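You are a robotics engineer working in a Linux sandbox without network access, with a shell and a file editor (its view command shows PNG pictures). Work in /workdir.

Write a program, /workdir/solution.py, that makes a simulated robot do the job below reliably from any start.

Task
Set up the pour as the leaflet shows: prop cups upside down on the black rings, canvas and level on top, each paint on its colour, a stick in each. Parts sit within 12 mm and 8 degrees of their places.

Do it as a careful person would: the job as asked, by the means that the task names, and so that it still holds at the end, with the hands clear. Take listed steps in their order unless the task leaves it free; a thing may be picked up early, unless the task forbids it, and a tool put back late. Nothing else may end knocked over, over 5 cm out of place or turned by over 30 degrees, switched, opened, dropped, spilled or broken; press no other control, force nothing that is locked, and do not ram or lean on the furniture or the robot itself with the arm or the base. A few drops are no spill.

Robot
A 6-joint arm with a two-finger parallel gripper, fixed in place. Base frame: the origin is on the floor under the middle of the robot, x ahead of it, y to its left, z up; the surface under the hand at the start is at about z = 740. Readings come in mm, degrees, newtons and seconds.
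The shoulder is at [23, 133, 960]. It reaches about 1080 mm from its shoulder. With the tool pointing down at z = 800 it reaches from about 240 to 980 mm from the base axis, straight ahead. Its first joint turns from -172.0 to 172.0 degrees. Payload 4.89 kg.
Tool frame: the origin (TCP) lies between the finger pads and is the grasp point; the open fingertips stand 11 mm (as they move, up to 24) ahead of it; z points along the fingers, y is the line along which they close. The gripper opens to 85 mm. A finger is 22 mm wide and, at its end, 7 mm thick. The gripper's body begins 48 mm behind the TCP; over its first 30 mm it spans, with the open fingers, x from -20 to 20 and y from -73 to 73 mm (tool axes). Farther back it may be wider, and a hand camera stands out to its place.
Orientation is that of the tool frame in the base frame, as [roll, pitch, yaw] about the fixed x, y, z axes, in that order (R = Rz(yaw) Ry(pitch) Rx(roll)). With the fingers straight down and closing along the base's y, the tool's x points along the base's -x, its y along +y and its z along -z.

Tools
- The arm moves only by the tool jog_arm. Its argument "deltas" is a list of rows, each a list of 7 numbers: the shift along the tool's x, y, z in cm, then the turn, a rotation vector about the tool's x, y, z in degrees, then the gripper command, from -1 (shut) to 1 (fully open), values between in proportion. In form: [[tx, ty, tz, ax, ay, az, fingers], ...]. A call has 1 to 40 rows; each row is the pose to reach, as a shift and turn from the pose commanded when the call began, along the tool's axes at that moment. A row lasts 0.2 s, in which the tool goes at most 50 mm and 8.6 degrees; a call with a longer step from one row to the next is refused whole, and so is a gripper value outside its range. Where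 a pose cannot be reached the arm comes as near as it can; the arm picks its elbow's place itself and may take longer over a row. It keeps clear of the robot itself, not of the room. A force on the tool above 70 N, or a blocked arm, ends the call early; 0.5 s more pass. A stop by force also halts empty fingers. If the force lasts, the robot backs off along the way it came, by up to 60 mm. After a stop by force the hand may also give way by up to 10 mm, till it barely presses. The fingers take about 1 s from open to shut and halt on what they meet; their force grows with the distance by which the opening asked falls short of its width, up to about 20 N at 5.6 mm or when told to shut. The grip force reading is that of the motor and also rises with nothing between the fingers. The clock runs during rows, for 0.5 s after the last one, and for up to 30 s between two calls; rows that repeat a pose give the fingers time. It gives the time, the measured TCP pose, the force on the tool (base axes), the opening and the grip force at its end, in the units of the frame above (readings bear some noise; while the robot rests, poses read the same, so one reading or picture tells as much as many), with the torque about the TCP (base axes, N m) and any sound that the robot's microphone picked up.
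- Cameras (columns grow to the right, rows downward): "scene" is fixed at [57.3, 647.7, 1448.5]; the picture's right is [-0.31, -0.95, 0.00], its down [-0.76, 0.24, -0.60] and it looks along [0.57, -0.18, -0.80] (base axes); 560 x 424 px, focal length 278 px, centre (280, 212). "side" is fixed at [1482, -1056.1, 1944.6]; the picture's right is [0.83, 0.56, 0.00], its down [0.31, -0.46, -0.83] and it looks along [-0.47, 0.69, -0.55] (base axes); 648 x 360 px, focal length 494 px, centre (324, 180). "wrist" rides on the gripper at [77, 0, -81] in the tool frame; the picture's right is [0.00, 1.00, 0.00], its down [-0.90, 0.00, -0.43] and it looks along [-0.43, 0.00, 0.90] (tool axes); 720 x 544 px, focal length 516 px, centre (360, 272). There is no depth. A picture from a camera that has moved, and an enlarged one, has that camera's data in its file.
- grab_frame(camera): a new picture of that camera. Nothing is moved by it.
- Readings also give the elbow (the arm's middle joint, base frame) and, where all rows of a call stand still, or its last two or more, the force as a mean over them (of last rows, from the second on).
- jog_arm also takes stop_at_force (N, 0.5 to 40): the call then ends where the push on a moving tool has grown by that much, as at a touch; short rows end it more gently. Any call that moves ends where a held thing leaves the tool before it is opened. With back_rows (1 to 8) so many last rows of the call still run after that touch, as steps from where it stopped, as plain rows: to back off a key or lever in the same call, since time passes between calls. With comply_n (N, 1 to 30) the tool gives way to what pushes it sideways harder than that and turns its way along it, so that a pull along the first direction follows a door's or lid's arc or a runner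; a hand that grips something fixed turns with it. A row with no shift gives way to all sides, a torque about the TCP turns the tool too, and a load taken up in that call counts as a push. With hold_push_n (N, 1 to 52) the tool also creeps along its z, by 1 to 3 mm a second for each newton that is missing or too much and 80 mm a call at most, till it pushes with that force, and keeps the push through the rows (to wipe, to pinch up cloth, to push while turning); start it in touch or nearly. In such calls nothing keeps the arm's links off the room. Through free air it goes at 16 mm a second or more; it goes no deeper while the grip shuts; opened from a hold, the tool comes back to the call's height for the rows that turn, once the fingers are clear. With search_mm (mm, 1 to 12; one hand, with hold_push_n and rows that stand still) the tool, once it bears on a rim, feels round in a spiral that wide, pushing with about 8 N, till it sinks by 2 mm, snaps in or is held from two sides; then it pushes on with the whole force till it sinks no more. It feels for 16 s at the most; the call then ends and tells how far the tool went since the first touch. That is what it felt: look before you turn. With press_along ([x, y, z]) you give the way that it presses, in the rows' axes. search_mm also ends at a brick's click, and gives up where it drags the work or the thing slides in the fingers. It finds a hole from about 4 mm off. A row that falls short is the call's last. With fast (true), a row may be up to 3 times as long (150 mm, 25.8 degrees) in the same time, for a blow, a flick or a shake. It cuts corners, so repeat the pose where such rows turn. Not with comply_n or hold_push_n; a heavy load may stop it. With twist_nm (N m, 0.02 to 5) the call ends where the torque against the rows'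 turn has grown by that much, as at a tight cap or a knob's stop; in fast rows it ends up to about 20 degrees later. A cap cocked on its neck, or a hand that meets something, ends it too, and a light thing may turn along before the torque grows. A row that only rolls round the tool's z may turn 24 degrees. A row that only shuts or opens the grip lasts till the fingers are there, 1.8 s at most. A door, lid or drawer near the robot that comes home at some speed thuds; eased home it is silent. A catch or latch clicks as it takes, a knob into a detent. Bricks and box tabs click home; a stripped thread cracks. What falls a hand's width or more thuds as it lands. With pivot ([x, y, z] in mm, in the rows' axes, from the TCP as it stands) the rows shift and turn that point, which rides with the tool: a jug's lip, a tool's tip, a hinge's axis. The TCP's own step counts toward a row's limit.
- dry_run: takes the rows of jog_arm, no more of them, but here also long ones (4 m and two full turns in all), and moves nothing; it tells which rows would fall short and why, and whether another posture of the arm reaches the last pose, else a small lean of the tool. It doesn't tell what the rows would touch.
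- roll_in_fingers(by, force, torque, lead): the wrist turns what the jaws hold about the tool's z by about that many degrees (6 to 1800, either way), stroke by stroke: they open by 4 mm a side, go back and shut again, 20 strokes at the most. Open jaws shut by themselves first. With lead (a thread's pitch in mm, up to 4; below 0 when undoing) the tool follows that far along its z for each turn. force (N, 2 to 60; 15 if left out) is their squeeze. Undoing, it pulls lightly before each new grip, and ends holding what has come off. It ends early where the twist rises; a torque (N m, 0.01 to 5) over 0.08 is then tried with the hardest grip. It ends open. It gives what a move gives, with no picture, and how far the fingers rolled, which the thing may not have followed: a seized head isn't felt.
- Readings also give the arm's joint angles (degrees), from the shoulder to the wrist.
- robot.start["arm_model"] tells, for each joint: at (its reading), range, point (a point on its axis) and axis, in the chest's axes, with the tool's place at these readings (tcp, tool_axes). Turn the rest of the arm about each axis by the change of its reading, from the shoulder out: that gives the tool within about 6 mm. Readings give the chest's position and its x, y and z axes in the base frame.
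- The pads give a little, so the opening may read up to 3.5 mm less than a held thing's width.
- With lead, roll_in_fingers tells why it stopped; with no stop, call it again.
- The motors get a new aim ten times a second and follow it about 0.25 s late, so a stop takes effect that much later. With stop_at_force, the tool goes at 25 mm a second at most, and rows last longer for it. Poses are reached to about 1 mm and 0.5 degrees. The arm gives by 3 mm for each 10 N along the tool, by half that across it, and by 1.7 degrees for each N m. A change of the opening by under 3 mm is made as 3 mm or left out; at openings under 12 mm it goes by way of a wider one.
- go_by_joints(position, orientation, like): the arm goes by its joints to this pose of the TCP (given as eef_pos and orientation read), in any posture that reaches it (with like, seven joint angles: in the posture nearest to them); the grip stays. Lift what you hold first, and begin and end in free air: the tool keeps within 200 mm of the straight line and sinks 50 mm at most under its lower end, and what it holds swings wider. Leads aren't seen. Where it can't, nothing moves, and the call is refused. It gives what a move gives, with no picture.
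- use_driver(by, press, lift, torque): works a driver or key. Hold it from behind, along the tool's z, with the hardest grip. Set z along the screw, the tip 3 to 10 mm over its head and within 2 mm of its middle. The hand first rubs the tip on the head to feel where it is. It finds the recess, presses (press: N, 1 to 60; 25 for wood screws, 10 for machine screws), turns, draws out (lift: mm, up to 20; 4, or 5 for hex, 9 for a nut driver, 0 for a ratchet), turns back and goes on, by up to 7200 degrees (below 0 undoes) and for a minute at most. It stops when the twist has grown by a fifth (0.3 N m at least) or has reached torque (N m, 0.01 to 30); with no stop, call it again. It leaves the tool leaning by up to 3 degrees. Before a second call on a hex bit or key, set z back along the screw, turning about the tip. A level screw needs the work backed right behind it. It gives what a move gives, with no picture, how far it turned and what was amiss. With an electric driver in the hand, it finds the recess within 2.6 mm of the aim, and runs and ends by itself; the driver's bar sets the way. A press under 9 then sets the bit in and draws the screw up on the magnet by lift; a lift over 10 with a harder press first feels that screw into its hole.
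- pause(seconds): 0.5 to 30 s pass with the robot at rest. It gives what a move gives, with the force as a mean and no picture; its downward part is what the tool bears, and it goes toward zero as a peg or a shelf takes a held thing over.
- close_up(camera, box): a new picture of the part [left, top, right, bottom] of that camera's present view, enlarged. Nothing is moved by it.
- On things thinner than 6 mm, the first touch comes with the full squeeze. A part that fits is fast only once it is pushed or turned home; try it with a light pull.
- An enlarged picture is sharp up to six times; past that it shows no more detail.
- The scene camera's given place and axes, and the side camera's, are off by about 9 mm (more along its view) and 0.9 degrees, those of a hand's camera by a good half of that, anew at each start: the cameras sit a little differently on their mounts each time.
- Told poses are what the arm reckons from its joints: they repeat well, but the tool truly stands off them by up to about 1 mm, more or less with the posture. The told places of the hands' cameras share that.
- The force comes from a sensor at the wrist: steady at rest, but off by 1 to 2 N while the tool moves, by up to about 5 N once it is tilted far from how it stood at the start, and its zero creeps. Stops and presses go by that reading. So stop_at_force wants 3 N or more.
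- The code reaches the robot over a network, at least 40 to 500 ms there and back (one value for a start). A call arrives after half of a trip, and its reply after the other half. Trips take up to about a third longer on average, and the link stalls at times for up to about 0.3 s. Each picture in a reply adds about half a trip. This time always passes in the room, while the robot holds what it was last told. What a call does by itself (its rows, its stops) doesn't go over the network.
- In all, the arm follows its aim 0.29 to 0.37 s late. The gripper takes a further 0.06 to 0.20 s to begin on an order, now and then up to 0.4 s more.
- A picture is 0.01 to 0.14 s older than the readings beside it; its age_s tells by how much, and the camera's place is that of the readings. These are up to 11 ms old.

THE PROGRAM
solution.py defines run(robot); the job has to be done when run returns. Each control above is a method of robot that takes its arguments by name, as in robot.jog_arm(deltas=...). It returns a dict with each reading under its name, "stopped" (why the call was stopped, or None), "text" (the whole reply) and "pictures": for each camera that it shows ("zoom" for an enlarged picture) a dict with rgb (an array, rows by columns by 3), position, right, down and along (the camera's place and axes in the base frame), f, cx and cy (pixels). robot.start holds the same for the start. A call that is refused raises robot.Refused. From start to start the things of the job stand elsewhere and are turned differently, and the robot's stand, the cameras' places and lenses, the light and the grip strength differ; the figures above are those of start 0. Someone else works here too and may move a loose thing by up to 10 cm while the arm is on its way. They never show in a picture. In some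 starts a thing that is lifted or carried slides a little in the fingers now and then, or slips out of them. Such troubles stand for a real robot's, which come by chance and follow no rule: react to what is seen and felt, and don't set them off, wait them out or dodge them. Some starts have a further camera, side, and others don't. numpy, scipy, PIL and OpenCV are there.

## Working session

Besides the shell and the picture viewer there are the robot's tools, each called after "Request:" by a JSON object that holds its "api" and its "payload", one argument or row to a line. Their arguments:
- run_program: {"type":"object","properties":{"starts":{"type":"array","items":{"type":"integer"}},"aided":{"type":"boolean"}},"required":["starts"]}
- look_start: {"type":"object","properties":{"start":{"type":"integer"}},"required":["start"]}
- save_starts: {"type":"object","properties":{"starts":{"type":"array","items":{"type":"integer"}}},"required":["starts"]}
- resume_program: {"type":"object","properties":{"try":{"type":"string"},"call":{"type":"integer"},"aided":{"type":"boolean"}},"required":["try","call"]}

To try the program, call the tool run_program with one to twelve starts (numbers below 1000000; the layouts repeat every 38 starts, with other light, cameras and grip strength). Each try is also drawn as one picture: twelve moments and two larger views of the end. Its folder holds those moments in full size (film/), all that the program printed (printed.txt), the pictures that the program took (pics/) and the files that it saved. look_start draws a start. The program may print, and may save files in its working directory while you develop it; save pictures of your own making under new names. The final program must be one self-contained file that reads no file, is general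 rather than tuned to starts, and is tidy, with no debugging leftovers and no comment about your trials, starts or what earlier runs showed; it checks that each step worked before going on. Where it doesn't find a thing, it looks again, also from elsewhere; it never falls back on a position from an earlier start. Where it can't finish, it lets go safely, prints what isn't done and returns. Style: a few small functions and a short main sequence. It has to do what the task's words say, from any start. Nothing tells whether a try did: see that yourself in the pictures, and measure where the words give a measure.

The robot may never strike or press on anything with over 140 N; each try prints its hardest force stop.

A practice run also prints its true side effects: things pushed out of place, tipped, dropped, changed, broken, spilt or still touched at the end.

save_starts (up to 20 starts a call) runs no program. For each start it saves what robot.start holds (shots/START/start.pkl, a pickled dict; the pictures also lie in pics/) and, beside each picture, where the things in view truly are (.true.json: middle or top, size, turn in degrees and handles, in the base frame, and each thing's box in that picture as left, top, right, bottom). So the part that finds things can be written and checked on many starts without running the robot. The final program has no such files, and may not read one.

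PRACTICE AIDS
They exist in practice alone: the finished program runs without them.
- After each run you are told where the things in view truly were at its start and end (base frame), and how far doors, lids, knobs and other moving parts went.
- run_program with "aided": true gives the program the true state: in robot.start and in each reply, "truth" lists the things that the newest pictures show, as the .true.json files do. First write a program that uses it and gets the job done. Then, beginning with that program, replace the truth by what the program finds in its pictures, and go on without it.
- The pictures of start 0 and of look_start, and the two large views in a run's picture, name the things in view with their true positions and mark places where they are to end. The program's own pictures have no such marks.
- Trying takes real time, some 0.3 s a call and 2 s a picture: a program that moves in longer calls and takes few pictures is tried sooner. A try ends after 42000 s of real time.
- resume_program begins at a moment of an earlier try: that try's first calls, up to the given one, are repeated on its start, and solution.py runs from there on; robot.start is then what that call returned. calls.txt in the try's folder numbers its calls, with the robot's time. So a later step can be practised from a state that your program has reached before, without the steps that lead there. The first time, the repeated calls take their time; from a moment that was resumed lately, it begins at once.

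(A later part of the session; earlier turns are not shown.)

Request:
{"api": "run_program", "payload": {
  "starts": [128,130,133,137,139,141],
  "aided": true
}}

```text
start 128: the program ran to its end; ended at 261 s after 108 calls; force stops 0; side effects: pour prop1 broken; pour cup blue broken; picture: runs/032_start128/film.png
truly, at the start (base frame, mm): marked pouring tray middle [432.0, 453.0, 746.0], turned 128.0 degrees; empty prop cup middle [303.0, 706.0, 768.0], turned -39.0 degrees; empty prop cup middle [241.0, 768.0, 768.0], turned -58.0 degrees; empty prop cup middle [445.0, 741.0, 768.0], turned -32.0 degrees; empty prop cup middle [348.0, 830.0, 768.0], turned -63.0 degrees; oblong blank canvas middle [188.0, 635.0, 788.0], turned -46.0 degrees; pocket level middle [784.0, 361.0, 754.0], turned -70.0 degrees; pink banded cup middle [680.0, 46.0, 768.0], turned -123.0 degrees; short stir stick middle [661.0, 297.0, 803.0], turned -47.0 degrees; blue banded cup middle [613.0, 219.0, 768.0], turned 20.0 degrees; short stir stick middle [688.0, 268.0, 803.0], turned -47.0 degrees; purple banded cup middle [763.0, 117.0, 768.0], turned 78.0 degrees; short stir stick middle [714.0, 241.0, 803.0], turned 133.0 degrees; teal banded cup middle [966.0, 267.0, 768.0], turned -33.0 degrees; short stir stick middle [741.0, 212.0, 803.0], turned 133.0 degrees; stick holder middle [701.0, 255.0, 758.0], turned -47.0 degrees
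truly, at the end (base frame, mm): marked pouring tray middle [432.0, 453.0, 746.0], turned 128.0 degrees; empty prop cup middle [302.0, 705.0, 768.0], turned -36.0 degrees; empty prop cup middle [241.0, 768.0, 768.0], turned -58.0 degrees; empty prop cup middle [445.0, 741.0, 768.0], turned -32.0 degrees; empty prop cup middle [348.0, 830.0, 768.0], turned -63.0 degrees; oblong blank canvas middle [188.0, 635.0, 788.0], turned -46.0 degrees; pocket level middle [784.0, 361.0, 754.0], turned -70.0 degrees; pink banded cup middle [680.0, 46.0, 768.0], turned -123.0 degrees; short stir stick middle [661.0, 297.0, 803.0], turned -47.0 degrees; blue banded cup middle [612.0, 219.0, 768.0], turned 20.0 degrees; short stir stick middle [688.0, 268.0, 803.0], turned -47.0 degrees; purple banded cup middle [763.0, 117.0, 768.0], turned 78.0 degrees; short stir stick middle [714.0, 241.0, 803.0], turned 133.0 degrees; teal banded cup middle [966.0, 267.0, 768.0], turned -33.0 degrees; short stir stick middle [741.0, 212.0, 803.0], turned 133.0 degrees; stick holder middle [701.0, 255.0, 758.0], turned -47.0 degrees
prop: 45.0>45.6/1.4 43.5>43.6/2.4 42.0>41.6/3.4 40.5>41.6/3.1 39.0>40.4/4.3 37.5>39.2/5.7 36.0>38.0/7.4 34.5>36.9/6.7 33.0>35.2/7.9 ['crack']
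banded: 48.0>49.2/2.0 46.5>48.0/3.2 45.0>46.8/4.8 43.5>46.0/6.4 42.0>45.2/7.3 40.5>44.0/9.2 39.0>42.8/10.5 37.5>42.0/10.7 36.0>40.4/11.7 ['crack']

start 130: the program ran to its end; ended at 214 s after 88 calls; force stops 0; side effects: pour prop1 broken; pour cup purple broken; picture: runs/032_start130/film.png
truly, at the start (base frame, mm): marked pouring tray middle [362.0, 437.0, 746.0], turned -38.0 degrees; empty prop cup middle [239.0, 696.0, 768.0], turned -42.0 degrees; empty prop cup middle [160.0, 774.0, 768.0], turned -48.0 degrees; empty prop cup middle [303.0, 776.0, 768.0], turned -39.0 degrees; empty prop cup middle [217.0, 869.0, 768.0], turned -17.0 degrees; oblong blank canvas middle [52.0, 663.0, 788.0], turned -61.0 degrees; pocket level middle [727.0, 431.0, 754.0], turned 110.0 degrees; pink banded cup middle [862.0, 198.0, 768.0], turned -109.0 degrees; blue banded cup middle [705.0, 30.0, 768.0], turned -157.0 degrees; purple banded cup middle [561.0, 184.0, 768.0], turned -71.0 degrees; teal banded cup middle [666.0, 233.0, 768.0], turned -156.0 degrees
truly, at the end (base frame, mm): marked pouring tray middle [362.0, 437.0, 746.0], turned -38.0 degrees; empty prop cup middle [239.0, 696.0, 768.0], turned -41.0 degrees; empty prop cup middle [160.0, 774.0, 768.0], turned -48.0 degrees; empty prop cup middle [303.0, 776.0, 768.0], turned -39.0 degrees; empty prop cup middle [217.0, 869.0, 768.0], turned -17.0 degrees; oblong blank canvas middle [52.0, 663.0, 788.0], turned -61.0 degrees; pocket level middle [727.0, 431.0, 754.0], turned 110.0 degrees; pink banded cup middle [862.0, 198.0, 768.0], turned -109.0 degrees; short stir stick middle [663.0, 357.0, 803.0], turned -39.0 degrees; blue banded cup middle [705.0, 30.0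, 768.0], turned -157.0 degrees; short stir stick middle [695.0, 332.0, 803.0], turned -39.0 degrees; purple banded cup middle [493.0, 196.0, 768.0], turned -85.0 degrees; short stir stick middle [723.0, 309.0, 803.0], turned 141.0 degrees; teal banded cup middle [666.0, 233.0, 768.0], turned -156.0 degrees; stick holder middle [709.0, 320.0, 758.0], turned -39.0 degrees
prop: 45.0>45.6/2.0 43.5>44.1/1.5 42.0>42.0/2.8 40.5>41.6/3.7 39.0>39.9/3.5 ['crack']
banded: 48.0>49.1/1.5 46.5>47.7/2.7 45.0>46.0/4.9 43.5>45.6/5.9 42.0>44.1/7.0 40.5>42.8/10.0 39.0>41.6/12.4 37.5>41.2/14.3 36.0>39.9/15.0 ['crack']

start 133: the program ran to its end; ended at 276 s after 109 calls; force stops 0; side effects: pour prop1 broken; picture: runs/032_start133/film.png
truly, at the start (base frame, mm): marked pouring tray middle [432.0, 459.0, 746.0], turned -47.0 degrees; empty prop cup middle [289.0, 698.0, 768.0], turned -38.0 degrees; empty prop cup middle [227.0, 768.0, 768.0], turned -38.0 degrees; empty prop cup middle [413.0, 757.0, 768.0], turned -60.0 degrees; empty prop cup middle [330.0, 872.0, 768.0], turned -46.0 degrees; oblong blank canvas middle [151.0, 632.0, 788.0], turned -38.0 degrees; pocket level middle [501.0, 677.0, 754.0], turned -79.0 degrees; pink banded cup middle [687.0, 160.0, 768.0], turned -5.0 degrees; short stir stick middle [713.0, 350.0, 803.0], turned -66.0 degrees; blue banded cup middle [610.0, 236.0, 768.0], turned 67.0 degrees; short stir stick middle [730.0, 314.0, 803.0], turned -66.0 degrees; purple banded cup middle [645.0, 41.0, 768.0], turned 10.0 degrees; short stir stick middle [745.0, 280.0, 803.0], turned 114.0 degrees; teal banded cup middle [845.0, 383.0, 768.0], turned 108.0 degrees; short stir stick middle [762.0, 244.0, 803.0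], turned 114.0 degrees; stick holder middle [738.0, 297.0, 758.0], turned -66.0 degrees
truly, at the end (base frame, mm): marked pouring tray middle [432.0, 459.0, 746.0], turned -47.0 degrees; empty prop cup middle [289.0, 697.0, 768.0], turned -35.0 degrees; empty prop cup middle [227.0, 768.0, 768.0], turned -38.0 degrees; empty prop cup middle [413.0, 757.0, 768.0], turned -60.0 degrees; empty prop cup middle [330.0, 872.0, 768.0], turned -46.0 degrees; oblong blank canvas middle [151.0, 632.0, 788.0], turned -38.0 degrees; pocket level middle [501.0, 677.0, 754.0], turned -79.0 degrees; pink banded cup middle [687.0, 160.0, 768.0], turned -5.0 degrees; short stir stick middle [713.0, 350.0, 803.0], turned -66.0 degrees; blue banded cup middle [610.0, 236.0, 768.0], turned 67.0 degrees; short stir stick middle [730.0, 314.0, 803.0], turned -66.0 degrees; purple banded cup middle [713.0, -19.0, 768.0], turned 9.0 degrees; short stir stick middle [745.0, 280.0, 803.0], turned 114.0 degrees; teal banded cup middle [845.0, 383.0, 768.0], turned 108.0 degrees; short stir stick middle [762.0, 244.0, 803.0], turned 114.0 degrees; stick holder middle [738.0, 297.0, 758.0], turned -66.0 degrees
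prop: 45.0>46.0/2.0 43.5>44.0/2.3 42.0>43.6/1.9 40.5>42.0/2.6 39.0>41.2/3.9 37.5>40.0/6.0 36.0>38.8/6.1 34.5>36.4/7.0 ['crack']
banded: 48.0>48.4/0.1 46.5>46.4/0.2 45.0>45.2/0.0 43.5>43.2/0.0 42.0>42.0/0.0 40.5>41.2/0.1 39.0>39.2/0.1 37.5>38.0/0.0 36.0>36.0/0.0 34.5>34.8/0.1

start 137: the program ran to its end; ended at 318 s after 114 calls; force stops 0; side effects: pour prop1 broken; picture: runs/032_start137/film.png
truly, at the start (base frame, mm): marked pouring tray middle [517.0, 433.0, 746.0], turned -46.0 degrees; empty prop cup middle [366.0, 670.0, 768.0], turned -57.0 degrees; empty prop cup middle [294.0, 757.0, 768.0], turned -57.0 degrees; empty prop cup middle [535.0, 681.0, 768.0], turned -17.0 degrees; empty prop cup middle [328.0, 844.0, 768.0], turned -39.0 degrees; oblong blank canvas middle [248.0, 587.0, 788.0], turned -54.0 degrees; pocket level middle [851.0, 391.0, 754.0], turned 177.0 degrees; pink banded cup middle [954.0, 151.0, 768.0], turned -178.0 degrees; short stir stick middle [770.0, 295.0, 803.0], turned -34.0 degrees; blue banded cup middle [618.0, 166.0, 768.0], turned 52.0 degrees; short stir stick middle [803.0, 273.0, 803.0], turned -34.0 degrees; purple banded cup middle [688.0, 212.0, 768.0], turned -42.0 degrees; short stir stick middle [834.0, 253.0, 803.0], turned 146.0 degrees; teal banded cup middle [861.0, 95.0, 768.0], turned 87.0 degrees; short stir stick middle [867.0, 231.0, 803.0], turned 146.0 degrees
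truly, at the end (base frame, mm): marked pouring tray middle [517.0, 433.0, 746.0], turned -46.0 degrees; empty prop cup middle [366.0, 670.0, 768.0], turned -58.0 degrees; empty prop cup middle [294.0, 757.0, 768.0], turned -57.0 degrees; empty prop cup middle [535.0, 681.0, 768.0], turned -17.0 degrees; empty prop cup middle [328.0, 844.0, 768.0], turned -39.0 degrees; oblong blank canvas middle [248.0, 587.0, 788.0], turned -54.0 degrees; pocket level middle [851.0, 391.0, 754.0], turned 177.0 degrees; pink banded cup middle [954.0, 151.0, 768.0], turned -178.0 degrees; short stir stick middle [770.0, 295.0, 803.0], turned -34.0 degrees; blue banded cup middle [618.0, 166.0, 768.0], turned 51.0 degrees; short stir stick middle [803.0, 273.0, 803.0], turned -34.0 degrees; purple banded cup middle [688.0, 212.0, 768.0], turned -42.0 degrees; short stir stick middle [834.0, 253.0, 803.0], turned 146.0 degrees; teal banded cup middle [861.0, 95.0, 768.0], turned 87.0 degrees; short stir stick middle [867.0, 231.0, 803.0], turned 146.0 degrees; stick holder middle [818.0, 263.0, 758.0], turned -34.0 degrees
prop: 45.0>46.0/1.1 43.5>44.9/2.3 42.0>43.6/3.4 40.5>42.9/4.1 39.0>41.1/5.8 37.5>40.7/6.7 36.0>39.6/7.8 34.5>38.5/8.7 33.0>36.7/9.5 ['crack']
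banded: 48.0>49.5/3.7 46.5>49.3/4.0 45.0>48.0/5.9 43.5>47.5/7.5 42.0>46.4/9.4 40.5>45.5/10.8 39.0>45.1/12.1 37.5>44.4/12.2 36.0>43.1/14.0 34.5>42.9/14.3

start 139: the program ran to its end; ended at 197 s after 73 calls; force stops 0; side effects: pour prop1 broken; pour cup pink broken; picture: runs/032_start139/film.png
truly, at the start (base frame, mm): marked pouring tray middle [409.0, 458.0, 746.0], turned -38.0 degrees; empty prop cup middle [233.0, 696.0, 768.0], turned -51.0 degrees; empty prop cup middle [169.0, 753.0, 768.0], turned -57.0 degrees; empty prop cup middle [278.0, 771.0, 768.0], turned -28.0 degrees; empty prop cup middle [218.0, 864.0, 768.0], turned -46.0 degrees; oblong blank canvas middle [122.0, 589.0, 788.0], turned -52.0 degrees; pocket level middle [769.0, 444.0, 754.0], turned -113.0 degrees; pink banded cup middle [508.0, 120.0, 768.0], turned -46.0 degrees; short stir stick middle [650.0, 302.0, 803.0], turned -45.0 degrees; blue banded cup middle [641.0, 123.0, 768.0], turned -98.0 degrees; short stir stick middle [678.0, 273.0, 803.0], turned -45.0 degrees; purple banded cup middle [785.0, 317.0, 768.0], turned -42.0 degrees; short stir stick middle [704.0, 247.0, 803.0], turned 135.0 degrees; teal banded cup middle [803.0, 110.0, 768.0], turned -103.0 degrees; short stir stick middle [732.0, 219.0, 803.0], turned 135.0 degrees; canvas rest block middle [122.0, 589.0, 760.0], turned -52.0 degrees
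truly, at the end (base frame, mm): marked pouring tray middle [409.0, 458.0, 746.0], turned -38.0 degrees; empty prop cup middle [232.0, 696.0, 768.0], turned -55.0 degrees; empty prop cup middle [169.0, 753.0, 768.0], turned -57.0 degrees; empty prop cup middle [278.0, 771.0, 768.0], turned -28.0 degrees; empty prop cup middle [218.0, 864.0, 768.0], turned -46.0 degrees; oblong blank canvas middle [122.0, 589.0, 788.0], turned -52.0 degrees; pocket level middle [769.0, 444.0, 754.0], turned -113.0 degrees; pink banded cup middle [508.0, 120.0, 768.0], turned -44.0 degrees; short stir stick middle [650.0, 302.0, 803.0], turned -45.0 degrees; blue banded cup middle [641.0, 123.0, 768.0], turned -98.0 degrees; short stir stick middle [678.0, 273.0, 803.0], turned -45.0 degrees; purple banded cup middle [785.0, 317.0, 768.0], turned -42.0 degrees; short stir stick middle [704.0, 247.0, 803.0], turned 135.0 degrees; teal banded cup middle [803.0, 110.0, 768.0], turned -103.0 degrees; short stir stick middle [732.0, 219.0, 803.0], turned 135.0 degrees; stick holder middle [691.0, 260.0, 758.0], turned -45.0 degrees
prop: 45.0>45.1/1.8 43.5>44.4/1.7 42.0>42.4/1.5 ['crack']
banded: 48.0>48.8/2.9 46.5>47.5/5.3 45.0>46.8/5.6 43.5>46.0/7.1 42.0>44.9/8.5 40.5>43.2/10.1 39.0>42.0/10.3 37.5>40.4/10.6 ['crack']

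start 141: the program ran to its end; ended at 326 s after 108 calls; force stops 0; side effects: pour prop1 broken; pour cup blue broken; picture: runs/032_start141/film.png
truly, at the start (base frame, mm): marked pouring tray middle [552.0, 418.0, 746.0], turned -40.0 degrees; empty prop cup middle [409.0, 653.0, 768.0], turned -56.0 degrees; empty prop cup middle [338.0, 742.0, 768.0], turned -42.0 degrees; empty prop cup middle [479.0, 747.0, 768.0], turned -72.0 degrees; empty prop cup middle [583.0, 802.0, 768.0], turned -39.0 degrees; oblong blank canvas middle [279.0, 579.0, 788.0], turned -58.0 degrees; pocket level middle [575.0, 696.0, 754.0], turned -42.0 degrees; pink banded cup middle [740.0, 62.0, 768.0], turned 164.0 degrees; short stir stick middle [911.0, 306.0, 803.0], turned -70.0 degrees; blue banded cup middle [677.0, 160.0, 768.0], turned -59.0 degrees; short stir stick middle [924.0, 268.0, 803.0], turned -70.0 degrees; purple banded cup middle [855.0, 32.0, 768.0], turned 7.0 degrees; short stir stick middle [937.0, 234.0, 803.0], turned 110.0 degrees; teal banded cup middle [783.0, 234.0, 768.0], turned -69.0 degrees; short stir stick middle [950.0, 196.0, 803.0], turned 110.0 degrees; stick holder middle [931.0, 251.0, 758.0], turned -70.0 degrees
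truly, at the end (base frame, mm): marked pouring tray middle [552.0, 418.0, 746.0], turned -40.0 degrees; empty prop cup middle [427.0, 691.0, 768.0], turned -54.0 degrees; empty prop cup middle [338.0, 742.0, 768.0], turned -42.0 degrees; empty prop cup middle [479.0, 747.0, 768.0], turned -72.0 degrees; empty prop cup middle [583.0, 802.0, 768.0], turned -39.0 degrees; oblong blank canvas middle [279.0, 579.0, 788.0], turned -58.0 degrees; pocket level middle [575.0, 696.0, 754.0], turned -42.0 degrees; pink banded cup middle [740.0, 62.0, 768.0], turned 164.0 degrees; short stir stick middle [911.0, 306.0, 803.0], turned -70.0 degrees; blue banded cup middle [677.0, 160.0, 768.0], turned -62.0 degrees; short stir stick middle [924.0, 268.0, 803.0], turned -70.0 degrees; purple banded cup middle [855.0, 32.0, 768.0], turned 7.0 degrees; short stir stick middle [937.0, 234.0, 803.0], turned 110.0 degrees; teal banded cup middle [783.0, 234.0, 768.0], turned -69.0 degrees; short stir stick middle [950.0, 196.0, 803.0], turned 110.0 degrees; stick holder middle [931.0, 251.0, 758.0], turned -70.0 degrees
prop: 45.0>46.0/1.3 43.5>44.9/2.0 42.0>43.2/2.9 40.5>42.1/4.0 39.0>40.7/5.2 37.5>39.1/5.7 36.0>38.4/6.5 34.5>36.8/6.8 ['crack']
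banded: 48.0>49.7/2.4 46.5>48.3/3.5 45.0>47.1/5.5 43.5>46.5/6.8 42.0>44.9/8.9 40.5>44.4/10.6 39.0>43.2/11.6 37.5>42.3/12.5 36.0>40.7/14.0 34.5>39.1/15.1 ['crack']
```

```bash
cd /workdir; wc -l dev/main.py; sed -n 1,330p dev/main.py
```

```text
996 dev/main.py
"""Sets up the pour: props, canvas, level, paints and sticks, found and checked with the wrist camera.

Lengths are in mm and angles in degrees. A thing's pose is (x, y, z of its underside, yaw).
"""
from dataclasses import dataclass
from functools import cache, partial
from itertools import islice, product

import cv2
import numpy as np
from scipy.optimize import least_squares, linear_sum_assignment
from scipy.spatial.transform import Rotation

X, Y, UP = np.eye(3)
TABLE, TRAY_FLOOR, BLOCK_TOP, PROP_TOP, CANVAS_TOP = 740, 744, 780, 800, 817
RINGS = np.array([(-1.5, -57, 0), (-1.5, 57, 0), (-167.5, 57, 0), (-167.5, -57, 0)])
SPOTS = np.array([(85.5, -52, 0), (165.5, -52, 0), (85.5, 52, 0), (165.5, 52, 0)])
SLOTS = np.array([(-59, 0, 6), (-19.7, 0, 6), (19.7, 0, 6), (59, 0, 6)])
OPEN, HOVER, TRIES = 85, 830, 4
HAND_DOWN = np.array([45., -3, 0, 96, 93, 90, -10])
HAND_LEVEL = np.array([42., -8, 0, 124, 17, -80, -90])


class Unfinished(Exception):
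    """A step that could not be done."""


# ---------------------------------------------------------------- geometry

def unit(angle):
    angle = np.radians(angle)
    return np.stack([np.cos(angle), np.sin(angle), np.zeros_like(angle)], -1)


def bearing(v):
    return np.degrees(np.arctan2(v[1], v[0]))


def wrap(angle, period=360):
    return (angle + period / 2) % period - period / 2


def at(p, z):
    return np.array([p[0], p[1], z], float)


def apart(p, q):
    return np.hypot(p[0] - q[0], p[1] - q[1])


def placed(points, poses):
    """Points of a thing's own frame in the base frame, for one pose or many."""
    x, y, z, yaw = np.moveaxis(np.asarray(poses, float)[..., None], -2, 0)
    c, s = np.cos(np.radians(yaw)), np.sin(np.radians(yaw))
    u, v, w = np.transpose(points)
    return np.stack([x + c * u - s * v, y + s * u + c * v, z + w], -1)


def riding(pose, place):
    """The pose of something that stands at this place on a thing."""
    return np.r_[placed([place], pose)[0], pose[3]]


def within(points, pose, half_length, half_width, margin=0):
    offset = np.asarray(points)[..., :2] - pose[:2]
    u, v = abs(offset @ unit(pose[3])[:2]) - half_length, abs(offset @ unit(pose[3] + 90)[:2]) - half_width
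    return np.hypot(np.maximum(u, 0), np.maximum(v, 0)) <= margin


def along(corners, count):
    """Evenly spaced points on a polyline."""
    corners = np.asarray(corners, float)
    run = np.r_[0, np.cumsum(np.linalg.norm(np.diff(corners, axis=0), axis=1))]
    return np.stack([np.interp(np.linspace(0, run[-1], count), run, c) for c in corners.T], -1)


def down(heading, lean=0):
    """Fingers down and leaning toward the heading, which is also the way the camera looks."""
    return Rotation.from_euler('ZY', [heading, 180 - lean], degrees=True)


def fingertip(gap):
    return 24.3 - .95 * (57 - np.sqrt(57 ** 2 - (gap / 2 - 5) ** 2))


def hand_shape(gap):
    """Points on the fingers, the body and the camera, in the tool frame."""
    tip, y = fingertip(gap), gap / 2
    pad = along([(y, tip), (y + 8, tip), (y + 13, tip - 8), (y + 14, tip - 34)], 6)
    knuckle = along([(y + 14, tip - 34), (y + 31, tip - 45), (64 + gap / 9, tip - 97)], 6)
    body = along([(-53, -120), (-53, -85), (-19, -85), (-19, -48), (19, -48), (19, -100), (65, -92), (87, -82), (99, -102)], 28)
    return np.array([(x * w, s * y, z) for w, side in ((11, pad), (19, knuckle)) for y, z in side
                     for x in (-1, 0, 1) for s in (-1, 1)]
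                    + [(x, y, z) for x, z in body for y in (-16, 0, 16)] + list(circle(42, -100)[0]))


# ---------------------------------------------------------------- seeing

WHITE, DARK, WARM, YELLOW, GREEN, VIVID = range(6)


def ramp(value, zero, one):
    return np.clip((value - zero) / (one - zero), 0, 1)


class View:
    """A wrist picture as maps of colour features, with the fingers blanked out."""

    def __init__(self, picture, gap, mount):
        self.picture, self.centre = picture, np.array([picture['cx'], picture['cy']])
        self.set_mount(mount)
        rgb = cv2.GaussianBlur(picture['rgb'].astype(np.float32), (0, 0), .8)
        grey = rgb[(rgb.min(2) > np.maximum(.75 * rgb.max(2), 30)) & (rgb.max(2) < 245)]
        rgb /= np.median(grey / grey.mean(1, keepdims=True), 0)
        hue, low, high = cv2.cvtColor(rgb, cv2.COLOR_RGB2HSV)[..., 0], rgb.min(2), rgb.max(2)
        strength, light = (high - low) / (high + 12), np.log(low + 12)
        colours = [ramp(abs(wrap(hue - middle)), spread + 8, spread) * ramp(strength, least, least + .35)
                   for middle, spread, least in ((36, 14, .08), (47, 4, .35), (90, 25, .12), (265, 85, .15))]
        self.maps = np.stack([light / .25, -light / .3, *colours, *unit(hue).T[:2].transpose(0, 2, 1) * (high - low)])
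        row, column = np.indices(hue.shape)
        outward = abs(column - self.centre[0]) - 1.55 * gap
        self.maps[:, (row > 335) & (outward > 35 + .4 * np.maximum(row - 440, 0)) & (outward < row - 230)] = np.nan
        self.maps[:, [0, -1]] = self.maps[:, :, [0, -1]] = np.nan

    def set_mount(self, mount):
        """Corrects the told camera pose by a shift and a turn in the camera's own axes."""
        axes = np.array([self.picture[name] for name in ('right', 'down', 'along')])
        self.eye = self.picture['position'] + mount[:3] @ axes
        self.axes = Rotation.from_rotvec(mount[3:], degrees=True).as_matrix() @ axes

    def pixel(self, points):
        local = (points - self.eye) @ self.axes.T
        return self.centre + self.picture['f'] * local[..., :2] / np.maximum(local[..., 2:], 1)

    def sample(self, points, feature):
        pixel = np.clip(self.pixel(points), 0, np.array(self.maps.shape[:0:-1]) - 1).astype(int)
        return self.maps[feature, pixel[..., 1], pixel[..., 0]]

    def shows(self, points):
        return np.isfinite(self.sample(points, WHITE))


def edge(points, outward, feature, facing=UP, width=0):
    """Probes on an outline where a feature drops outward; with a width, on a drawn line."""
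    return np.column_stack([*np.broadcast_arrays(points, outward, facing), np.full((len(points), 2), (feature, width))])


def circle(radius, z, count=24):
    outward = unit(np.arange(count) * 360 / count)
    return outward * radius + UP * z, outward


def oblong(half_length, half_width, z, count=8):
    t, one = (np.arange(count) * 2 + 1) / count - 1, np.ones(count)
    half = np.r_[np.c_[t, one, one], np.c_[one, t, one]] * (half_length, half_width, z)
    return np.r_[half, half * (-1, -1, 1)], np.repeat([Y, X, -Y, -X], count, 0)


def box_outline(top, bottom, feature):
    """The far edges of a box's top and the near edges of its bottom."""
    return np.r_[edge(*top, feature, -top[1]), edge(*bottom, feature, bottom[1])]


def band_edge(radius, z, sense, taper, feature):
    points, outward = circle(radius, z)
    return edge(points, sense * (UP + taper * outward), feature, outward - taper * UP)


def stick_outline(foot, axis, bare):
    line = foot + axis * np.linspace(bare, 106, 6)[:, None]
    end = foot + axis * 114 + X * np.linspace(-1.5, 1.5, 4)[:, None]
    return np.r_[edge(line + 5 * X, X, WARM), edge(line - 5 * X, -X, WARM), edge(end, axis, WARM)]


def stick_ends(pitch):
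    """The ends of a stick that rises along y at this pitch."""
    axis = np.roll(unit(pitch), 1)
    return UP - 57 * axis * Y + np.outer([0, 114], axis)


def fallen_outline(pitch):
    foot, top = stick_ends(pitch)
    line, across, axis = along([foot, top], 11)[1:-1], X * np.linspace(-1, 1, 3)[:, None], (top - foot) / 114
    return np.r_[edge(line, X, WARM, width=5), edge(line, -X, WARM, width=5),
                 edge(foot + across, -axis, WARM), edge(top + across, axis, WARM)]


def paint_outline():
    (surface, outward), (mouth, _) = circle(23.7, 42.5), circle(26, 56)
    return np.r_[edge(surface, outward + UP, DARK, .15 * UP - outward), edge(mouth, outward, DARK, outward),
                 band_edge(26, 44.8, 1, .15, VIVID), edge(*circle(29, 55, 12), WHITE)]


def leaflet_outline():
    slope, t = np.array([0, .34, .94]), np.linspace(0, 1, 12)[:, None]
    sides = [edge(side * 210 - 96 * Y + slope * t * 150, side, WHITE, np.cross(X, slope)) for side in (X, -X)]
    return np.vstack([edge(X * (400 * t - 200) - 96 * Y, -slope, WHITE, np.cross(X, slope)), *sides])


def shifted(outline, places):
    return np.vstack([outline + np.r_[place, np.zeros(8)] for place in places])


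def tipped(outline, angle, height):
    """A cup's outline tipped about its middle, which comes to that height."""
    turn = Rotation.from_euler('Y', angle, degrees=True)
    points, outward, facing, rest = np.split(outline, [3, 6, 9], 1)
    return np.c_[turn.apply(points - 28 * UP) + height * UP, turn.apply(outward), turn.apply(facing), rest]


def match(outline, views, poses, blur):
    """How well the views show the outline at each pose, from 0 to 1."""
    points, outward, facing, feature, width = np.split(outline, [3, 6, 9, 10], 1)
    inner, outer = placed(points - outward * blur * (width == 0), poses), placed(points + outward * (blur + width), poses)
    facing, feature = placed(facing, poses * (0, 0, 0, 1)), feature.ravel().astype(int)
    total, count = 0, len(outline) / 4
    for view in views:
        drop = np.clip(view.sample(inner, feature) - view.sample(outer, feature), -1, 1)
        seen = np.isfinite(drop) & (np.einsum('...k,...k', facing, view.eye - inner) > 0)
        total, count = total + np.where(seen, drop, 0).sum(-1), count + seen.sum(-1)
    return total / count


@dataclass(eq=False)
class Kind:
    """A sort of thing: its looks, its bulk as (half length, half width, rounding, height), and its grip."""
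    outline: np.ndarray
    solids: tuple = ()
    symmetry: int = 0
    grid: float = 6
    grip_height: float = 0
    entry_gap: float = 0
    grip_gap: float = 0

    def refine(self, views, pose, blur):
        size, steps = np.hypot(*self.outline[:, :2].T).max(), np.linspace(-1, 1, 5)
        nearby = np.stack(np.meshgrid(steps, steps, 0, steps * 57 / size if self.symmetry else 0), -1).reshape(-1, 4)
        while blur > .5:
            scores = match(self.outline, views, pose + nearby * blur, max(blur, 1.2))
            pose = pose + np.average(nearby, 0, np.exp(150 * (scores - scores.max()))) * blur
            blur *= .65
        return pose, match(self.outline, views, pose, 2)

    def search(self, views, centre, radius, keep=6, allowed=lambda places: True):
        """The best (pose, score) pairs around a point, best first."""
        size, steps = np.hypot(*self.outline[:, :2].T).max(), np.arange(-radius, radius + 1, self.grid)
        places = np.stack(np.meshgrid(steps, steps, 0), -1).reshape(-1, 3)
        places = places[(np.hypot(*places[:, :2].T) <= radius) & allowed(places + centre[:3])] + centre[:3]
        yaws = np.arange(0, self.symmetry, 75 * self.grid / size) if self.symmetry else np.r_[centre, 0][3:4]
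        sparse = self.outline[::max(1, len(self.outline) // 24)]
        scores = np.array([match(sparse, views, np.c_[places, np.full(len(places), yaw)], .8 * self.grid) for yaw in yaws])
        found = []
        for _ in range(keep if len(places) else 0):
            j, i = np.unravel_index(scores.argmax(), scores.shape)
            found.append(self.refine(views, np.r_[places[i], yaws[j]], self.grid))
            scores[np.ix_(abs(wrap(yaws - yaws[j])) < 25, apart(places.T, places[i]) < 3 * self.grid)] = -1
        return sorted(found, key=lambda pair: -pair[1])


SURE = .3
SPOT = Kind(edge(*circle(27.5, 0, 23), VIVID), grid=2)
RING = Kind(np.vstack([edge(circle(31, 0)[0], side * circle(31, 0)[1], DARK, width=2) for side in (1, -1)]), grid=2)
PALETTE = Kind(shifted(SPOT.outline[::2], SPOTS - SPOTS.mean(0)), symmetry=180, grid=12)
TRAY = Kind(np.r_[shifted(SPOT.outline[::2], SPOTS), shifted(RING.outline[::5], RINGS)], [(210, 120, 0, 8)], 360, 10)
PROP = Kind(np.r_[band_edge(20.7, 45, 1, -.15, WARM), band_edge(26, 11.2, -1, -.15, WARM)], [(0, 0, 29, 25), (0, 0, 24, 56)],
            grip_height=39, entry_gap=68, grip_gap=44.5)
PAINT = Kind(paint_outline(), [(0, 0, 29, 56)], grip_height=50, entry_gap=68, grip_gap=47.5)
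LEVEL = Kind(np.r_[box_outline(oblong(50, 9, 28), oblong(50, 9, 0), YELLOW), edge(*oblong(16, 5.5, 28, 5), GREEN)],
             [(50, 9, 0, 28)], 180, 8, grip_height=38, entry_gap=42)
CANVAS = Kind(box_outline(oblong(101.5, 76, 17, 11), oblong(101.5, 76, 0, 11), WHITE), [(101.5, 76, 0, 17)], 180, 14)
BLOCK = Kind(None, [(35, 68, 0, 40)])
HOLDER = Kind(box_outline(oblong(85, 13, 36), oblong(85, 25, 0), WARM), [(85, 25, 0, 6), (85, 13, 0, 36)], 180, 10)
STICK = Kind(stick_outline(0 * UP, UP, 55), [(5, 1, 0, 114)], grid=3, grip_height=112, entry_gap=24)
STIRRER = Kind(stick_outline(2 * UP - 33 * Y, np.array([0, .59, .81]), 74), [(5, 36, 0, 96)], 360, 3)
PERCHED = {kind: [Kind(tipped(kind.outline, angle, 31), symmetry=360) for angle in (10, 15, 20)] for kind in (PROP, PAINT)}
FALLEN = {pitch: Kind(fallen_outline(pitch), symmetry=360) for pitch in (0, 6, 13, 21, 30, 38, 46, 54, 62, 70, 80)}
LEAFLET = Kind(leaflet_outline(), [(210, 96 - .36 * z, 0, z + 38) for z in range(0, 265, 38)], 360, 16)


def mean_hue(views, points):
    return bearing([np.nansum([view.sample(points, channel) for view in views]) for channel in (-2, -1)])


def mark_sightings(views, tray):
    """(view, index, pixel) for each ring and spot that a view shows near its place on the tray."""
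    sightings = []
    for view, (i, place) in product(views, enumerate(placed(np.r_[RINGS, SPOTS], tray))):
        if view.shows(place + circle(34, 0)[0]).all():
            pose, score = (RING if i < len(RINGS) else SPOT).search([view], place, 24, 1)[0]
            if score > .55:
                sightings.append((view, i, view.pixel(pose[:3])))
    return sightings


def calibrate(views, tray):
    """The camera's mounting error and the tray's pose, from the marks as seen from several sides."""
    sightings = mark_sightings(views, tray)
    if len(sightings) < 12:
        raise Unfinished("the tray's marks cannot be made out")

    def errors(guess):
        for view in views:
            view.set_mount(guess[:6])
        marks = placed(np.r_[RINGS, SPOTS], np.insert(guess[6:], 2, TRAY_FLOOR))
        return np.concatenate([view.pixel(marks[i]) - pixel for view, i, pixel in sightings]
                              + [guess[:6] / (20, 20, 30, 2, 2, 2)])

    best = least_squares(errors, np.r_[np.zeros(6), np.delete(tray, 2)], loss='soft_l1', f_scale=.5).x
    return best[:6], np.insert(best[6:], 2, TRAY_FLOOR)


# ---------------------------------------------------------------- moving

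class Arm:
    """Moves in the base frame, and knows what it can reach."""

    def __init__(self, robot):
        self.robot, self.gap = robot, OPEN
        self.model = {name: np.array(value) for name, value in robot.start['arm_model'].items()}
        self.note(robot.start)

    def note(self, reply):
        self.reply, self.p = reply, np.array(reply['eef_pos'])
        self.R = Rotation.from_euler('xyz', reply['orientation'], degrees=True)

    def forward(self, joints):
        """The tool's position and axes at these joint angles, and each joint's point and axis."""
        model, turn, shift, points, axes = self.model, np.eye(3), np.array(self.robot.start['chest position']), [], []
        turns = Rotation.from_rotvec(model['axis'] * (joints - model['at'])[:, None], degrees=True).as_matrix()
        for point, axis, own in zip(model['point'], model['axis'], turns):
```

```bash
cd /workdir; sed -n 330,680p dev/main.py
```

```text
        for point, axis, own in zip(model['point'], model['axis'], turns):
            points.append(turn @ point + shift)
            axes.append(turn @ axis)
            turn = turn @ own
            shift = points[-1] - turn @ point
        return turn @ model['tcp'] + shift, turn @ model['tool_axes'].T, np.array(points), np.array(axes)

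    def reaches(self, p, R, like=HAND_DOWN):
        """Whether the pose is within the joints' ranges, with room to spare, in that kind of posture."""
        joints = np.r_[bearing(p) - 12, like[1:]]
        if like is HAND_DOWN:
            joints[6] = wrap(joints[0] + 90 - bearing(R.apply(Y)))
        for _ in range(30):
            tcp, turn, points, axes = self.forward(joints)
            error = np.r_[(p - tcp) / 300, Rotation.from_matrix(R.as_matrix() @ turn.T).as_rotvec()]
            if abs(error).max() < 2e-3:
                spare = np.minimum(joints - self.model['range'][:, 0], self.model['range'][:, 1] - joints)
                return (spare >= (5, 5, 0, 3, 5, 12, 8)).all() and joints[3] > 10
            jacobian = np.r_[np.cross(axes, tcp - points).T / 300, axes.T]
            change = np.degrees(jacobian.T @ np.linalg.solve(jacobian @ jacobian.T + 1e-3 * np.eye(6), error))
            joints += change * min(1, 25 / abs(change).max())
        return False

    def rows(self, poses):
        back = self.R.inv()
        return [np.r_[back.apply(p - self.p) / 10, (back * R).as_rotvec(degrees=True), 2 * gap / OPEN - 1].tolist()
                for p, R, gap in poses]

    def can_follow(self, poses):
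        return 'fall short' not in self.robot.dry_run(deltas=self.rows(poses))['text']

    def follow(self, poses, step=35, turn=7, **stops):
        """Goes through (position, rotation, gap) poses; tells whether it came to the last."""
        rows, (p0, R0) = [], (self.p, self.R)
        for p, R, gap in poses:
            twist = (R0.inv() * R).as_rotvec(degrees=True)
            count = int(max(np.linalg.norm(p - p0) / step, np.linalg.norm(twist) / turn)) + 1
            rows += [(p0 + (p - p0) * t, R0 * Rotation.from_rotvec(twist * t, degrees=True), gap)
                     for t in np.arange(1, count + 1) / count]
            p0, R0 = p, R
        rows.append(rows[-1])
        while rows:
            batch, rows = rows[:40], rows[40:]
            self.gap = batch[-1][2]
            self.note(self.robot.jog_arm(deltas=self.rows(batch), **stops))
            if 'left the tool' in (self.reply['stopped'] or '') and self.holds():
                rows = batch[np.argmin([np.linalg.norm(p - self.p) for p, _, _ in batch]) + 1:] + rows
            elif self.reply['stopped'] or np.linalg.norm(batch[-1][0] - self.p) > 6:
                return False
        return True

    def move(self, p, R=None, gap=None, **options):
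        return self.follow([(p, self.R if R is None else R, self.gap if gap is None else gap)], **options)

    def grip(self, gap):
        """Sets the opening, easing onto a soft thing, and waits until the fingers are still."""
        if 0 < gap < self.gap:
            self.robot.jog_arm(deltas=self.rows([(self.p, self.R, step) for step in np.linspace(gap + 12, gap, 25)]))
        self.gap = gap
        self.note(self.robot.jog_arm(deltas=self.rows([(self.p, self.R, gap)])))
        still = 0
        for _ in range(12):
            before = self.reply['finger_gap']
            self.note(self.robot.pause(seconds=.5))
            still = still + 1 if abs(self.reply['finger_gap'] - before) < .7 else 0
            if still == 2:
                break

    def holds(self, width=None):
        if width:
            return abs(self.reply['finger_gap'] - width) < 4
        return self.reply['grasp_force'] > .45 if self.gap else self.reply['finger_gap'] > 1.2

    def swing(self, *postures):
        for joints in postures:
            p, turn = self.forward(joints)[:2]
            self.note(self.robot.go_by_joints(position=p.tolist(), like=joints.tolist(),
                                              orientation=Rotation.from_matrix(turn).as_euler('xyz', degrees=True).tolist()))


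# ---------------------------------------------------------------- the bench

@dataclass(eq=False)
class Part:
    name: str
    kind: Kind
    pose: np.ndarray
    tracked: bool = True

    def covers(self, points, margin=0):
        return np.any([within(points, self.pose, a, b, r + margin) for a, b, r, _ in self.kind.solids], 0)

    def sits_at(self, goal, tolerance=5):
        turned = abs(wrap(self.pose[3] - goal[3], self.kind.symmetry)) if self.kind.symmetry else 0
        return apart(self.pose, goal) < tolerance and abs(self.pose[2] - goal[2]) < 6 and turned < tolerance * .7


class Bench:
    """What stands where, kept up to date from pictures, and moves that keep clear of it."""
    CELL, CORNER, MIDDLE = 3, -300, np.array([520., 480, TABLE])

    def __init__(self, robot):
        self.arm, self.parts, self.mount, self.tray = Arm(robot), [], np.zeros(6), None
        self.places, self.full_slots = {}, list(SLOTS)

    def every(self, kind):
        return [part for part in self.parts if part.kind is kind]

    def goal(self, part):
        return riding(self.tray.pose, self.places[part])

    def sticks(self):
        return [Part('stick', STICK, riding(holder.pose, slot)) for holder in self.every(HOLDER) for slot in self.full_slots]

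    def photo(self):
        return View(self.arm.robot.grab_frame(camera='wrist')['pictures']['wrist'], self.arm.gap, self.mount)

    def ground(self, point):
        """The height of the surface on which a thing at this point would stand."""
        if any(canvas.covers(point) and canvas.pose[2] == PROP_TOP for canvas in self.every(CANVAS)):
            return CANVAS_TOP
        return TRAY_FLOOR if self.tray.covers(point) else TABLE

    def relocate(self, part, views, centre, radius, least=None):
        """Searches for a part, also tilted on the tray's lip unless it has a score to beat; tells whether it was found."""
        rivals = [other for other in self.every(part.kind) if other is not part]
        for kind in [part.kind] + ([] if least else PERCHED.get(part.kind, [])):
            for pose, score in kind.search(views, centre, radius, 12):
                if score > (least or SURE + .05) and not any(other.covers(pose) for other in rivals):
                    part.pose = np.r_[at(pose, self.ground(pose) if part.kind.grip_height else pose[2]), pose[3]]
                    return True
        return False

    def track(self, part, view):
        """Updates the pose of a part that the view should show; tells whether it was seen."""
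        if view.shows(placed(part.kind.outline[:, :3], part.pose)).mean() < .7:
            return False
        pose, score = part.kind.refine([view], part.pose, 4)
        if score < SURE:
            return self.relocate(part, [view], part.pose, 130)
        part.pose = pose
        self.relocate(part, [view], pose, 130, score + .1)
        return True

    def look(self):
        view = self.photo()
        return view, [part for part in self.parts if part.tracked and self.track(part, view)]

    def inspect(self, point, distance, turn=0):
        """Looks at a point from that far away, with the camera turned that much from the robot's side."""
        for lean in (0, 12, 24, 36):
            R = down(bearing(point) + turn, lean)
            p = point[:3] - R.apply(np.array([-.43, 0, .9]) * distance + (77, 0, -81))
            if self.arm.reaches(p, R):
                self.travel(p, bearing(point) + turn, lean, OPEN)
                break
        return self.look()

    def sweep(self, radius, z, lean):
        """Pictures of the whole table, taken on an arc above everything on it."""
        views = []
        for azimuth in sorted(range(-4, 82, 17), reverse=bearing(self.arm.p) > 40):
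            self.travel(at(unit(azimuth) * radius, z), azimuth, lean, OPEN)
            views.append(self.photo())
        return views

    def seek(self, part):
        """Finds a part from further back, then from either side, then anywhere on the table."""
        for distance, turn in ((330, 0), (400, 45), (400, -45)):
            view, seen = self.inspect(part.pose, distance, turn)
            if part in seen or self.relocate(part, [view], part.pose, 300):
                return
        if not self.relocate(part, self.sweep(560, 1150, 10), at(part.pose, TABLE), 800):
            raise Unfinished(f'the {part.name} cannot be found standing as it should')

    def face(self, part):
        """Looks squarely at an oblong part, or else seeks it; returns the view."""
        for _ in range(TRIES):
            view, seen = self.inspect(part.pose, 340, self.away(part.pose) - bearing(part.pose))
            if part in seen:
                return view
            self.seek(part)
        raise Unfinished(f'the {part.name} cannot be made out')

    def heights(self, margin, *without):
        """A function that gives the top of whatever stands within the margin of each point."""
        steps = np.arange(self.CORNER, 1300, self.CELL)
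        cells = np.stack(np.meshgrid(steps, steps, indexing='ij'), -1)
        tops = np.full(cells.shape[:2], float(TABLE))
        for part in self.parts + self.sticks():
            for a, b, rounding, height in part.kind.solids if part not in without else ():
                tops = np.maximum(tops, within(cells, part.pose, a, b, rounding + margin) * (part.pose[2] + height))

        def top(points):
            cell = np.clip(np.rint((points[..., :2] - self.CORNER) / self.CELL), 0, len(steps) - 1).astype(int)
            return tops[cell[..., 0], cell[..., 1]]
        return top

    def stances(self, part, pose, headings, leans):
        """Each (heading, lean) in which the open hand fits around a part at this pose, the roomiest and plainest first."""
        shape, now = hand_shape(part.kind.entry_gap), bearing(self.arm.R.apply(Y)) - 90
        options = sorted(product(headings, leans), key=lambda pair: 6 * abs(pair[1]) + .5 * abs(wrap(pair[0] - now))
                         + .6 * abs(wrap(pair[0] - bearing(pose))))
        for margin in (14, 8, 3, 0):
            top = self.heights(margin, part, self.tray)
            for heading, lean in options:
                R = down(heading, lean)
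                p = grip_point(part, pose, R)
                points = p + R.apply(shape)
                if (points[:, 2] > top(points) + 2).all() and self.arm.reaches(p, R) and self.arm.reaches(above(p), R):
                    yield heading, lean

    def travel(self, goal, heading, lean, gap, load=None):
        """Goes to a pose over or around what is in the way; a load stays as low as it safely can."""
        arm, start = self.arm, self.arm.p
        heading_now = bearing(arm.R.apply(Y)) - 90
        lean_now = np.degrees(np.arcsin(arm.R.apply(UP) @ unit(heading_now)))
        ends = [bearing(p) - 15 + wrap(h - bearing(p) + 15) for p, h in ((start, heading_now), (goal, heading))]
        count = int(max(apart(start, goal) / 18, abs(ends[1] - ends[0]) / 6, abs(lean - lean_now) / 6)) + 3
        progress = np.linspace(0, 1, count) ** 2
        if np.hypot(*goal[:2]) > np.hypot(*start[:2]):
            progress = 1 - progress[::-1]
        turns = [down(ends[0] + t * (ends[1] - ends[0]), lean_now + t * (lean - lean_now)) for t in progress]
        shape = hand_shape(max(gap, arm.gap))
        if load:
            a, b, rounding, _ = load.kind.solids[0]
            underside = circle(rounding, 0)[0] if rounding else oblong(a, b, 0)[0]
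            shape = np.r_[shape, arm.R.inv().apply(placed(underside, load.pose) - start)]
        for route in self.routes(start, goal, np.array([R.apply(shape) for R in turns]), load):
            if all(arm.reaches(p, R) for p, R in zip(route[1:], turns[1:])):
                arrived = arm.follow([(route[0], arm.R, arm.gap)] + [(p, R, gap) for p, R in zip(route, turns)])
                if arrived or load and not arm.holds():
                    return arrived
                break
        raise Unfinished('the way is blocked')

    def routes(self, start, goal, swept, load):
        """Ways on which the swept points pass over everything, the roomiest and then the shortest and lowest first."""
        for margin in (12, 5, 0):
            top, plans = self.heights(margin, load), []
            for corners in self.detours(start, goal, 7 if load else 3):
                route = along([start, *corners, goal], len(swept))
                needed = (top(route[:, None] + swept) - swept[..., 2]).max(1) + 14
                route[:, 2] = np.max([route[:, 2], needed, np.r_[needed[1:], 0], np.r_[0, needed[:-1]]], 0)
                length = np.linalg.norm(np.diff(np.r_[[start], route, [goal]], axis=0), axis=1).sum()
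                plans.append((length * (1 + (route[:, 2] - start[2]).mean() / 20 if load else 1), route))
            yield from (route for _, route in sorted(plans, key=lambda plan: plan[0])[:60])

    def detours(self, start, goal, choices):
        """Corners to go by: none, or two that stay behind the tray's front edge, over the table."""
        yield []
        side, way = unit(bearing(goal - start) + 90), goal - start
        offsets = np.linspace(-25, 25, 2 * choices + 1) * choices
        for (t, u), a, b in product(((.05, .95), (.3, .7)), offsets, offsets):
            corners = [start + way * t + side * a, start + way * u + side * b]
            if not self.tray or all((p - self.tray.pose[:3]) @ unit(self.away()) > -120 for p in corners):
                yield corners

    def away(self, pose=None):
        """The heading across the tray, or another oblong, that points away from the robot."""
        pose = self.tray.pose if pose is None else pose
        return bearing(pose) + wrap(pose[3] + 90 - bearing(pose), 180)


def grip_point(part, pose, R):
    return at(pose, pose[2] + part.kind.grip_height - 10) - R.apply(UP) * 10


def above(p):
    return at(p, max(HOVER, p[2] + 40))


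# ---------------------------------------------------------------- finding everything

def find_tray(bench, views):
    """Finds the tray and calibrates the camera on its marks."""
    guesses = [np.r_[pose[:3] - unit(pose[3] + turn) * SPOTS[:, 0].mean(), pose[3] + turn]
               for pose, _ in PALETTE.search(views, at(bench.MIDDLE, TRAY_FLOOR), 600, 3) for turn in (0, 180)]
    tray = max(guesses, key=lambda guess: len(mark_sightings(views, guess)))
    for turn in (80, -80):
        heading = bench.away(tray) + turn
        bench.travel(at(tray[:3] - unit(heading) * 110, 1060), heading, 0, OPEN)
        views.append(bench.photo())
    bench.mount, tray = calibrate(views, tray)
    bench.tray = Part('tray', TRAY, tray)
    bench.parts.append(bench.tray)


WANTED = (('canvas', CANVAS, BLOCK_TOP, 1), ('prop cup', PROP, TABLE, 4), ('paint cup', PAINT, TABLE, 4),
          ('level', LEVEL, TABLE, 1), ('stick holder', HOLDER, TABLE, 1), ('leaflet', LEAFLET, TABLE, 1))


def find_parts(bench, views):
    """Adds the parts that the views show to the bench; returns the names of those still missing."""
    for name, kind, z, count in WANTED:
        if len(bench.every(kind)) < count:
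            margin = 120 if kind is LEAFLET else 10

            def free(places):
                return ~np.any([part.covers(places, margin) for part in bench.parts], 0)
            for pose, score in kind.search(views, at(bench.MIDDLE, z), 720, 2 * count + 4, free):
                if score > SURE and free(pose) and len(bench.every(kind)) < count:
                    bench.parts.append(Part(name, kind, pose, kind is not LEAFLET))
    return [name for name, kind, _, count in WANTED if len(bench.every(kind)) < count]


def assign_places(bench, views):
    """Each paint gets the spot of its colour; the nearest props, needing the least lean, get the tightest rings."""
    (canvas,), (level,), paints = bench.every(CANVAS), bench.every(LEVEL), bench.every(PAINT)
    props = sorted(bench.every(PROP), key=lambda prop: np.hypot(*prop.pose[:2]))
    rings = sorted(RINGS, key=lambda ring: apart(riding(bench.tray.pose, ring), canvas.pose))
    spot_hues = [mean_hue(views, spot + circle(12, 0)[0]) for spot in placed(SPOTS, bench.tray.pose)]
    cup_hues = [mean_hue(views, placed(np.r_[circle(24, 32)[0], circle(10, 42)[0]], cup.pose)) for cup in paints]
    order = linear_sum_assignment(abs(wrap(np.subtract.outer(spot_hues, cup_hues))))[1]
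    bench.places = {**dict(zip(props, rings)), canvas: at(RINGS.mean(0), PROP_TOP - TRAY_FLOOR),
                    level: at(RINGS.mean(0), CANVAS_TOP - TRAY_FLOOR), **{paints[i]: spot for i, spot in zip(order, SPOTS)}}


def survey(bench):
    """Finds all parts and where each of them belongs."""
    bench.arm.move(at(bench.arm.p, max(bench.arm.p[2], 1060)), gap=OPEN)
    views = bench.sweep(560, 1150, 10)
    find_tray(bench, views)
    if find_parts(bench, views):
        views += bench.sweep(700, 1080, 15)
        missing = find_parts(bench, views)
        if missing:
            raise Unfinished(f"there is no sight of the {', '.join(missing)}")
    bench.parts.append(Part('block', BLOCK, bench.every(CANVAS)[0].pose - (0, 0, 40, 0), False))
    assign_places(bench, views)


# ---------------------------------------------------------------- cups and level

def plan_grip(bench, part, goal):
    """Headings at the part and at its goal, and one lean for both, so that the part arrives upright.

    Where the hand cannot come square to the level it comes askew, and the jaws turn the level into line.
    """
    def headings(pose):
        return pose[3] + np.array([0, 180]) if part.kind.symmetry else bench.away() + np.arange(0, 360, 7.5)

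    at_goal = cache(lambda lean: next(bench.stances(part, goal, headings(goal), [lean]), None))
    for skew in (0, 10, -10, 20, -20) if part.kind.symmetry else (0,):
        for heading, lean in bench.stances(part, part.pose, headings(part.pose) + skew, range(-40, 49, 8)):
            if at_goal(lean):
                return heading, at_goal(lean)[0], lean
    raise Unfinished(f'there is no room for the hand at the {part.name}')


def hover(bench, part, goal):
```

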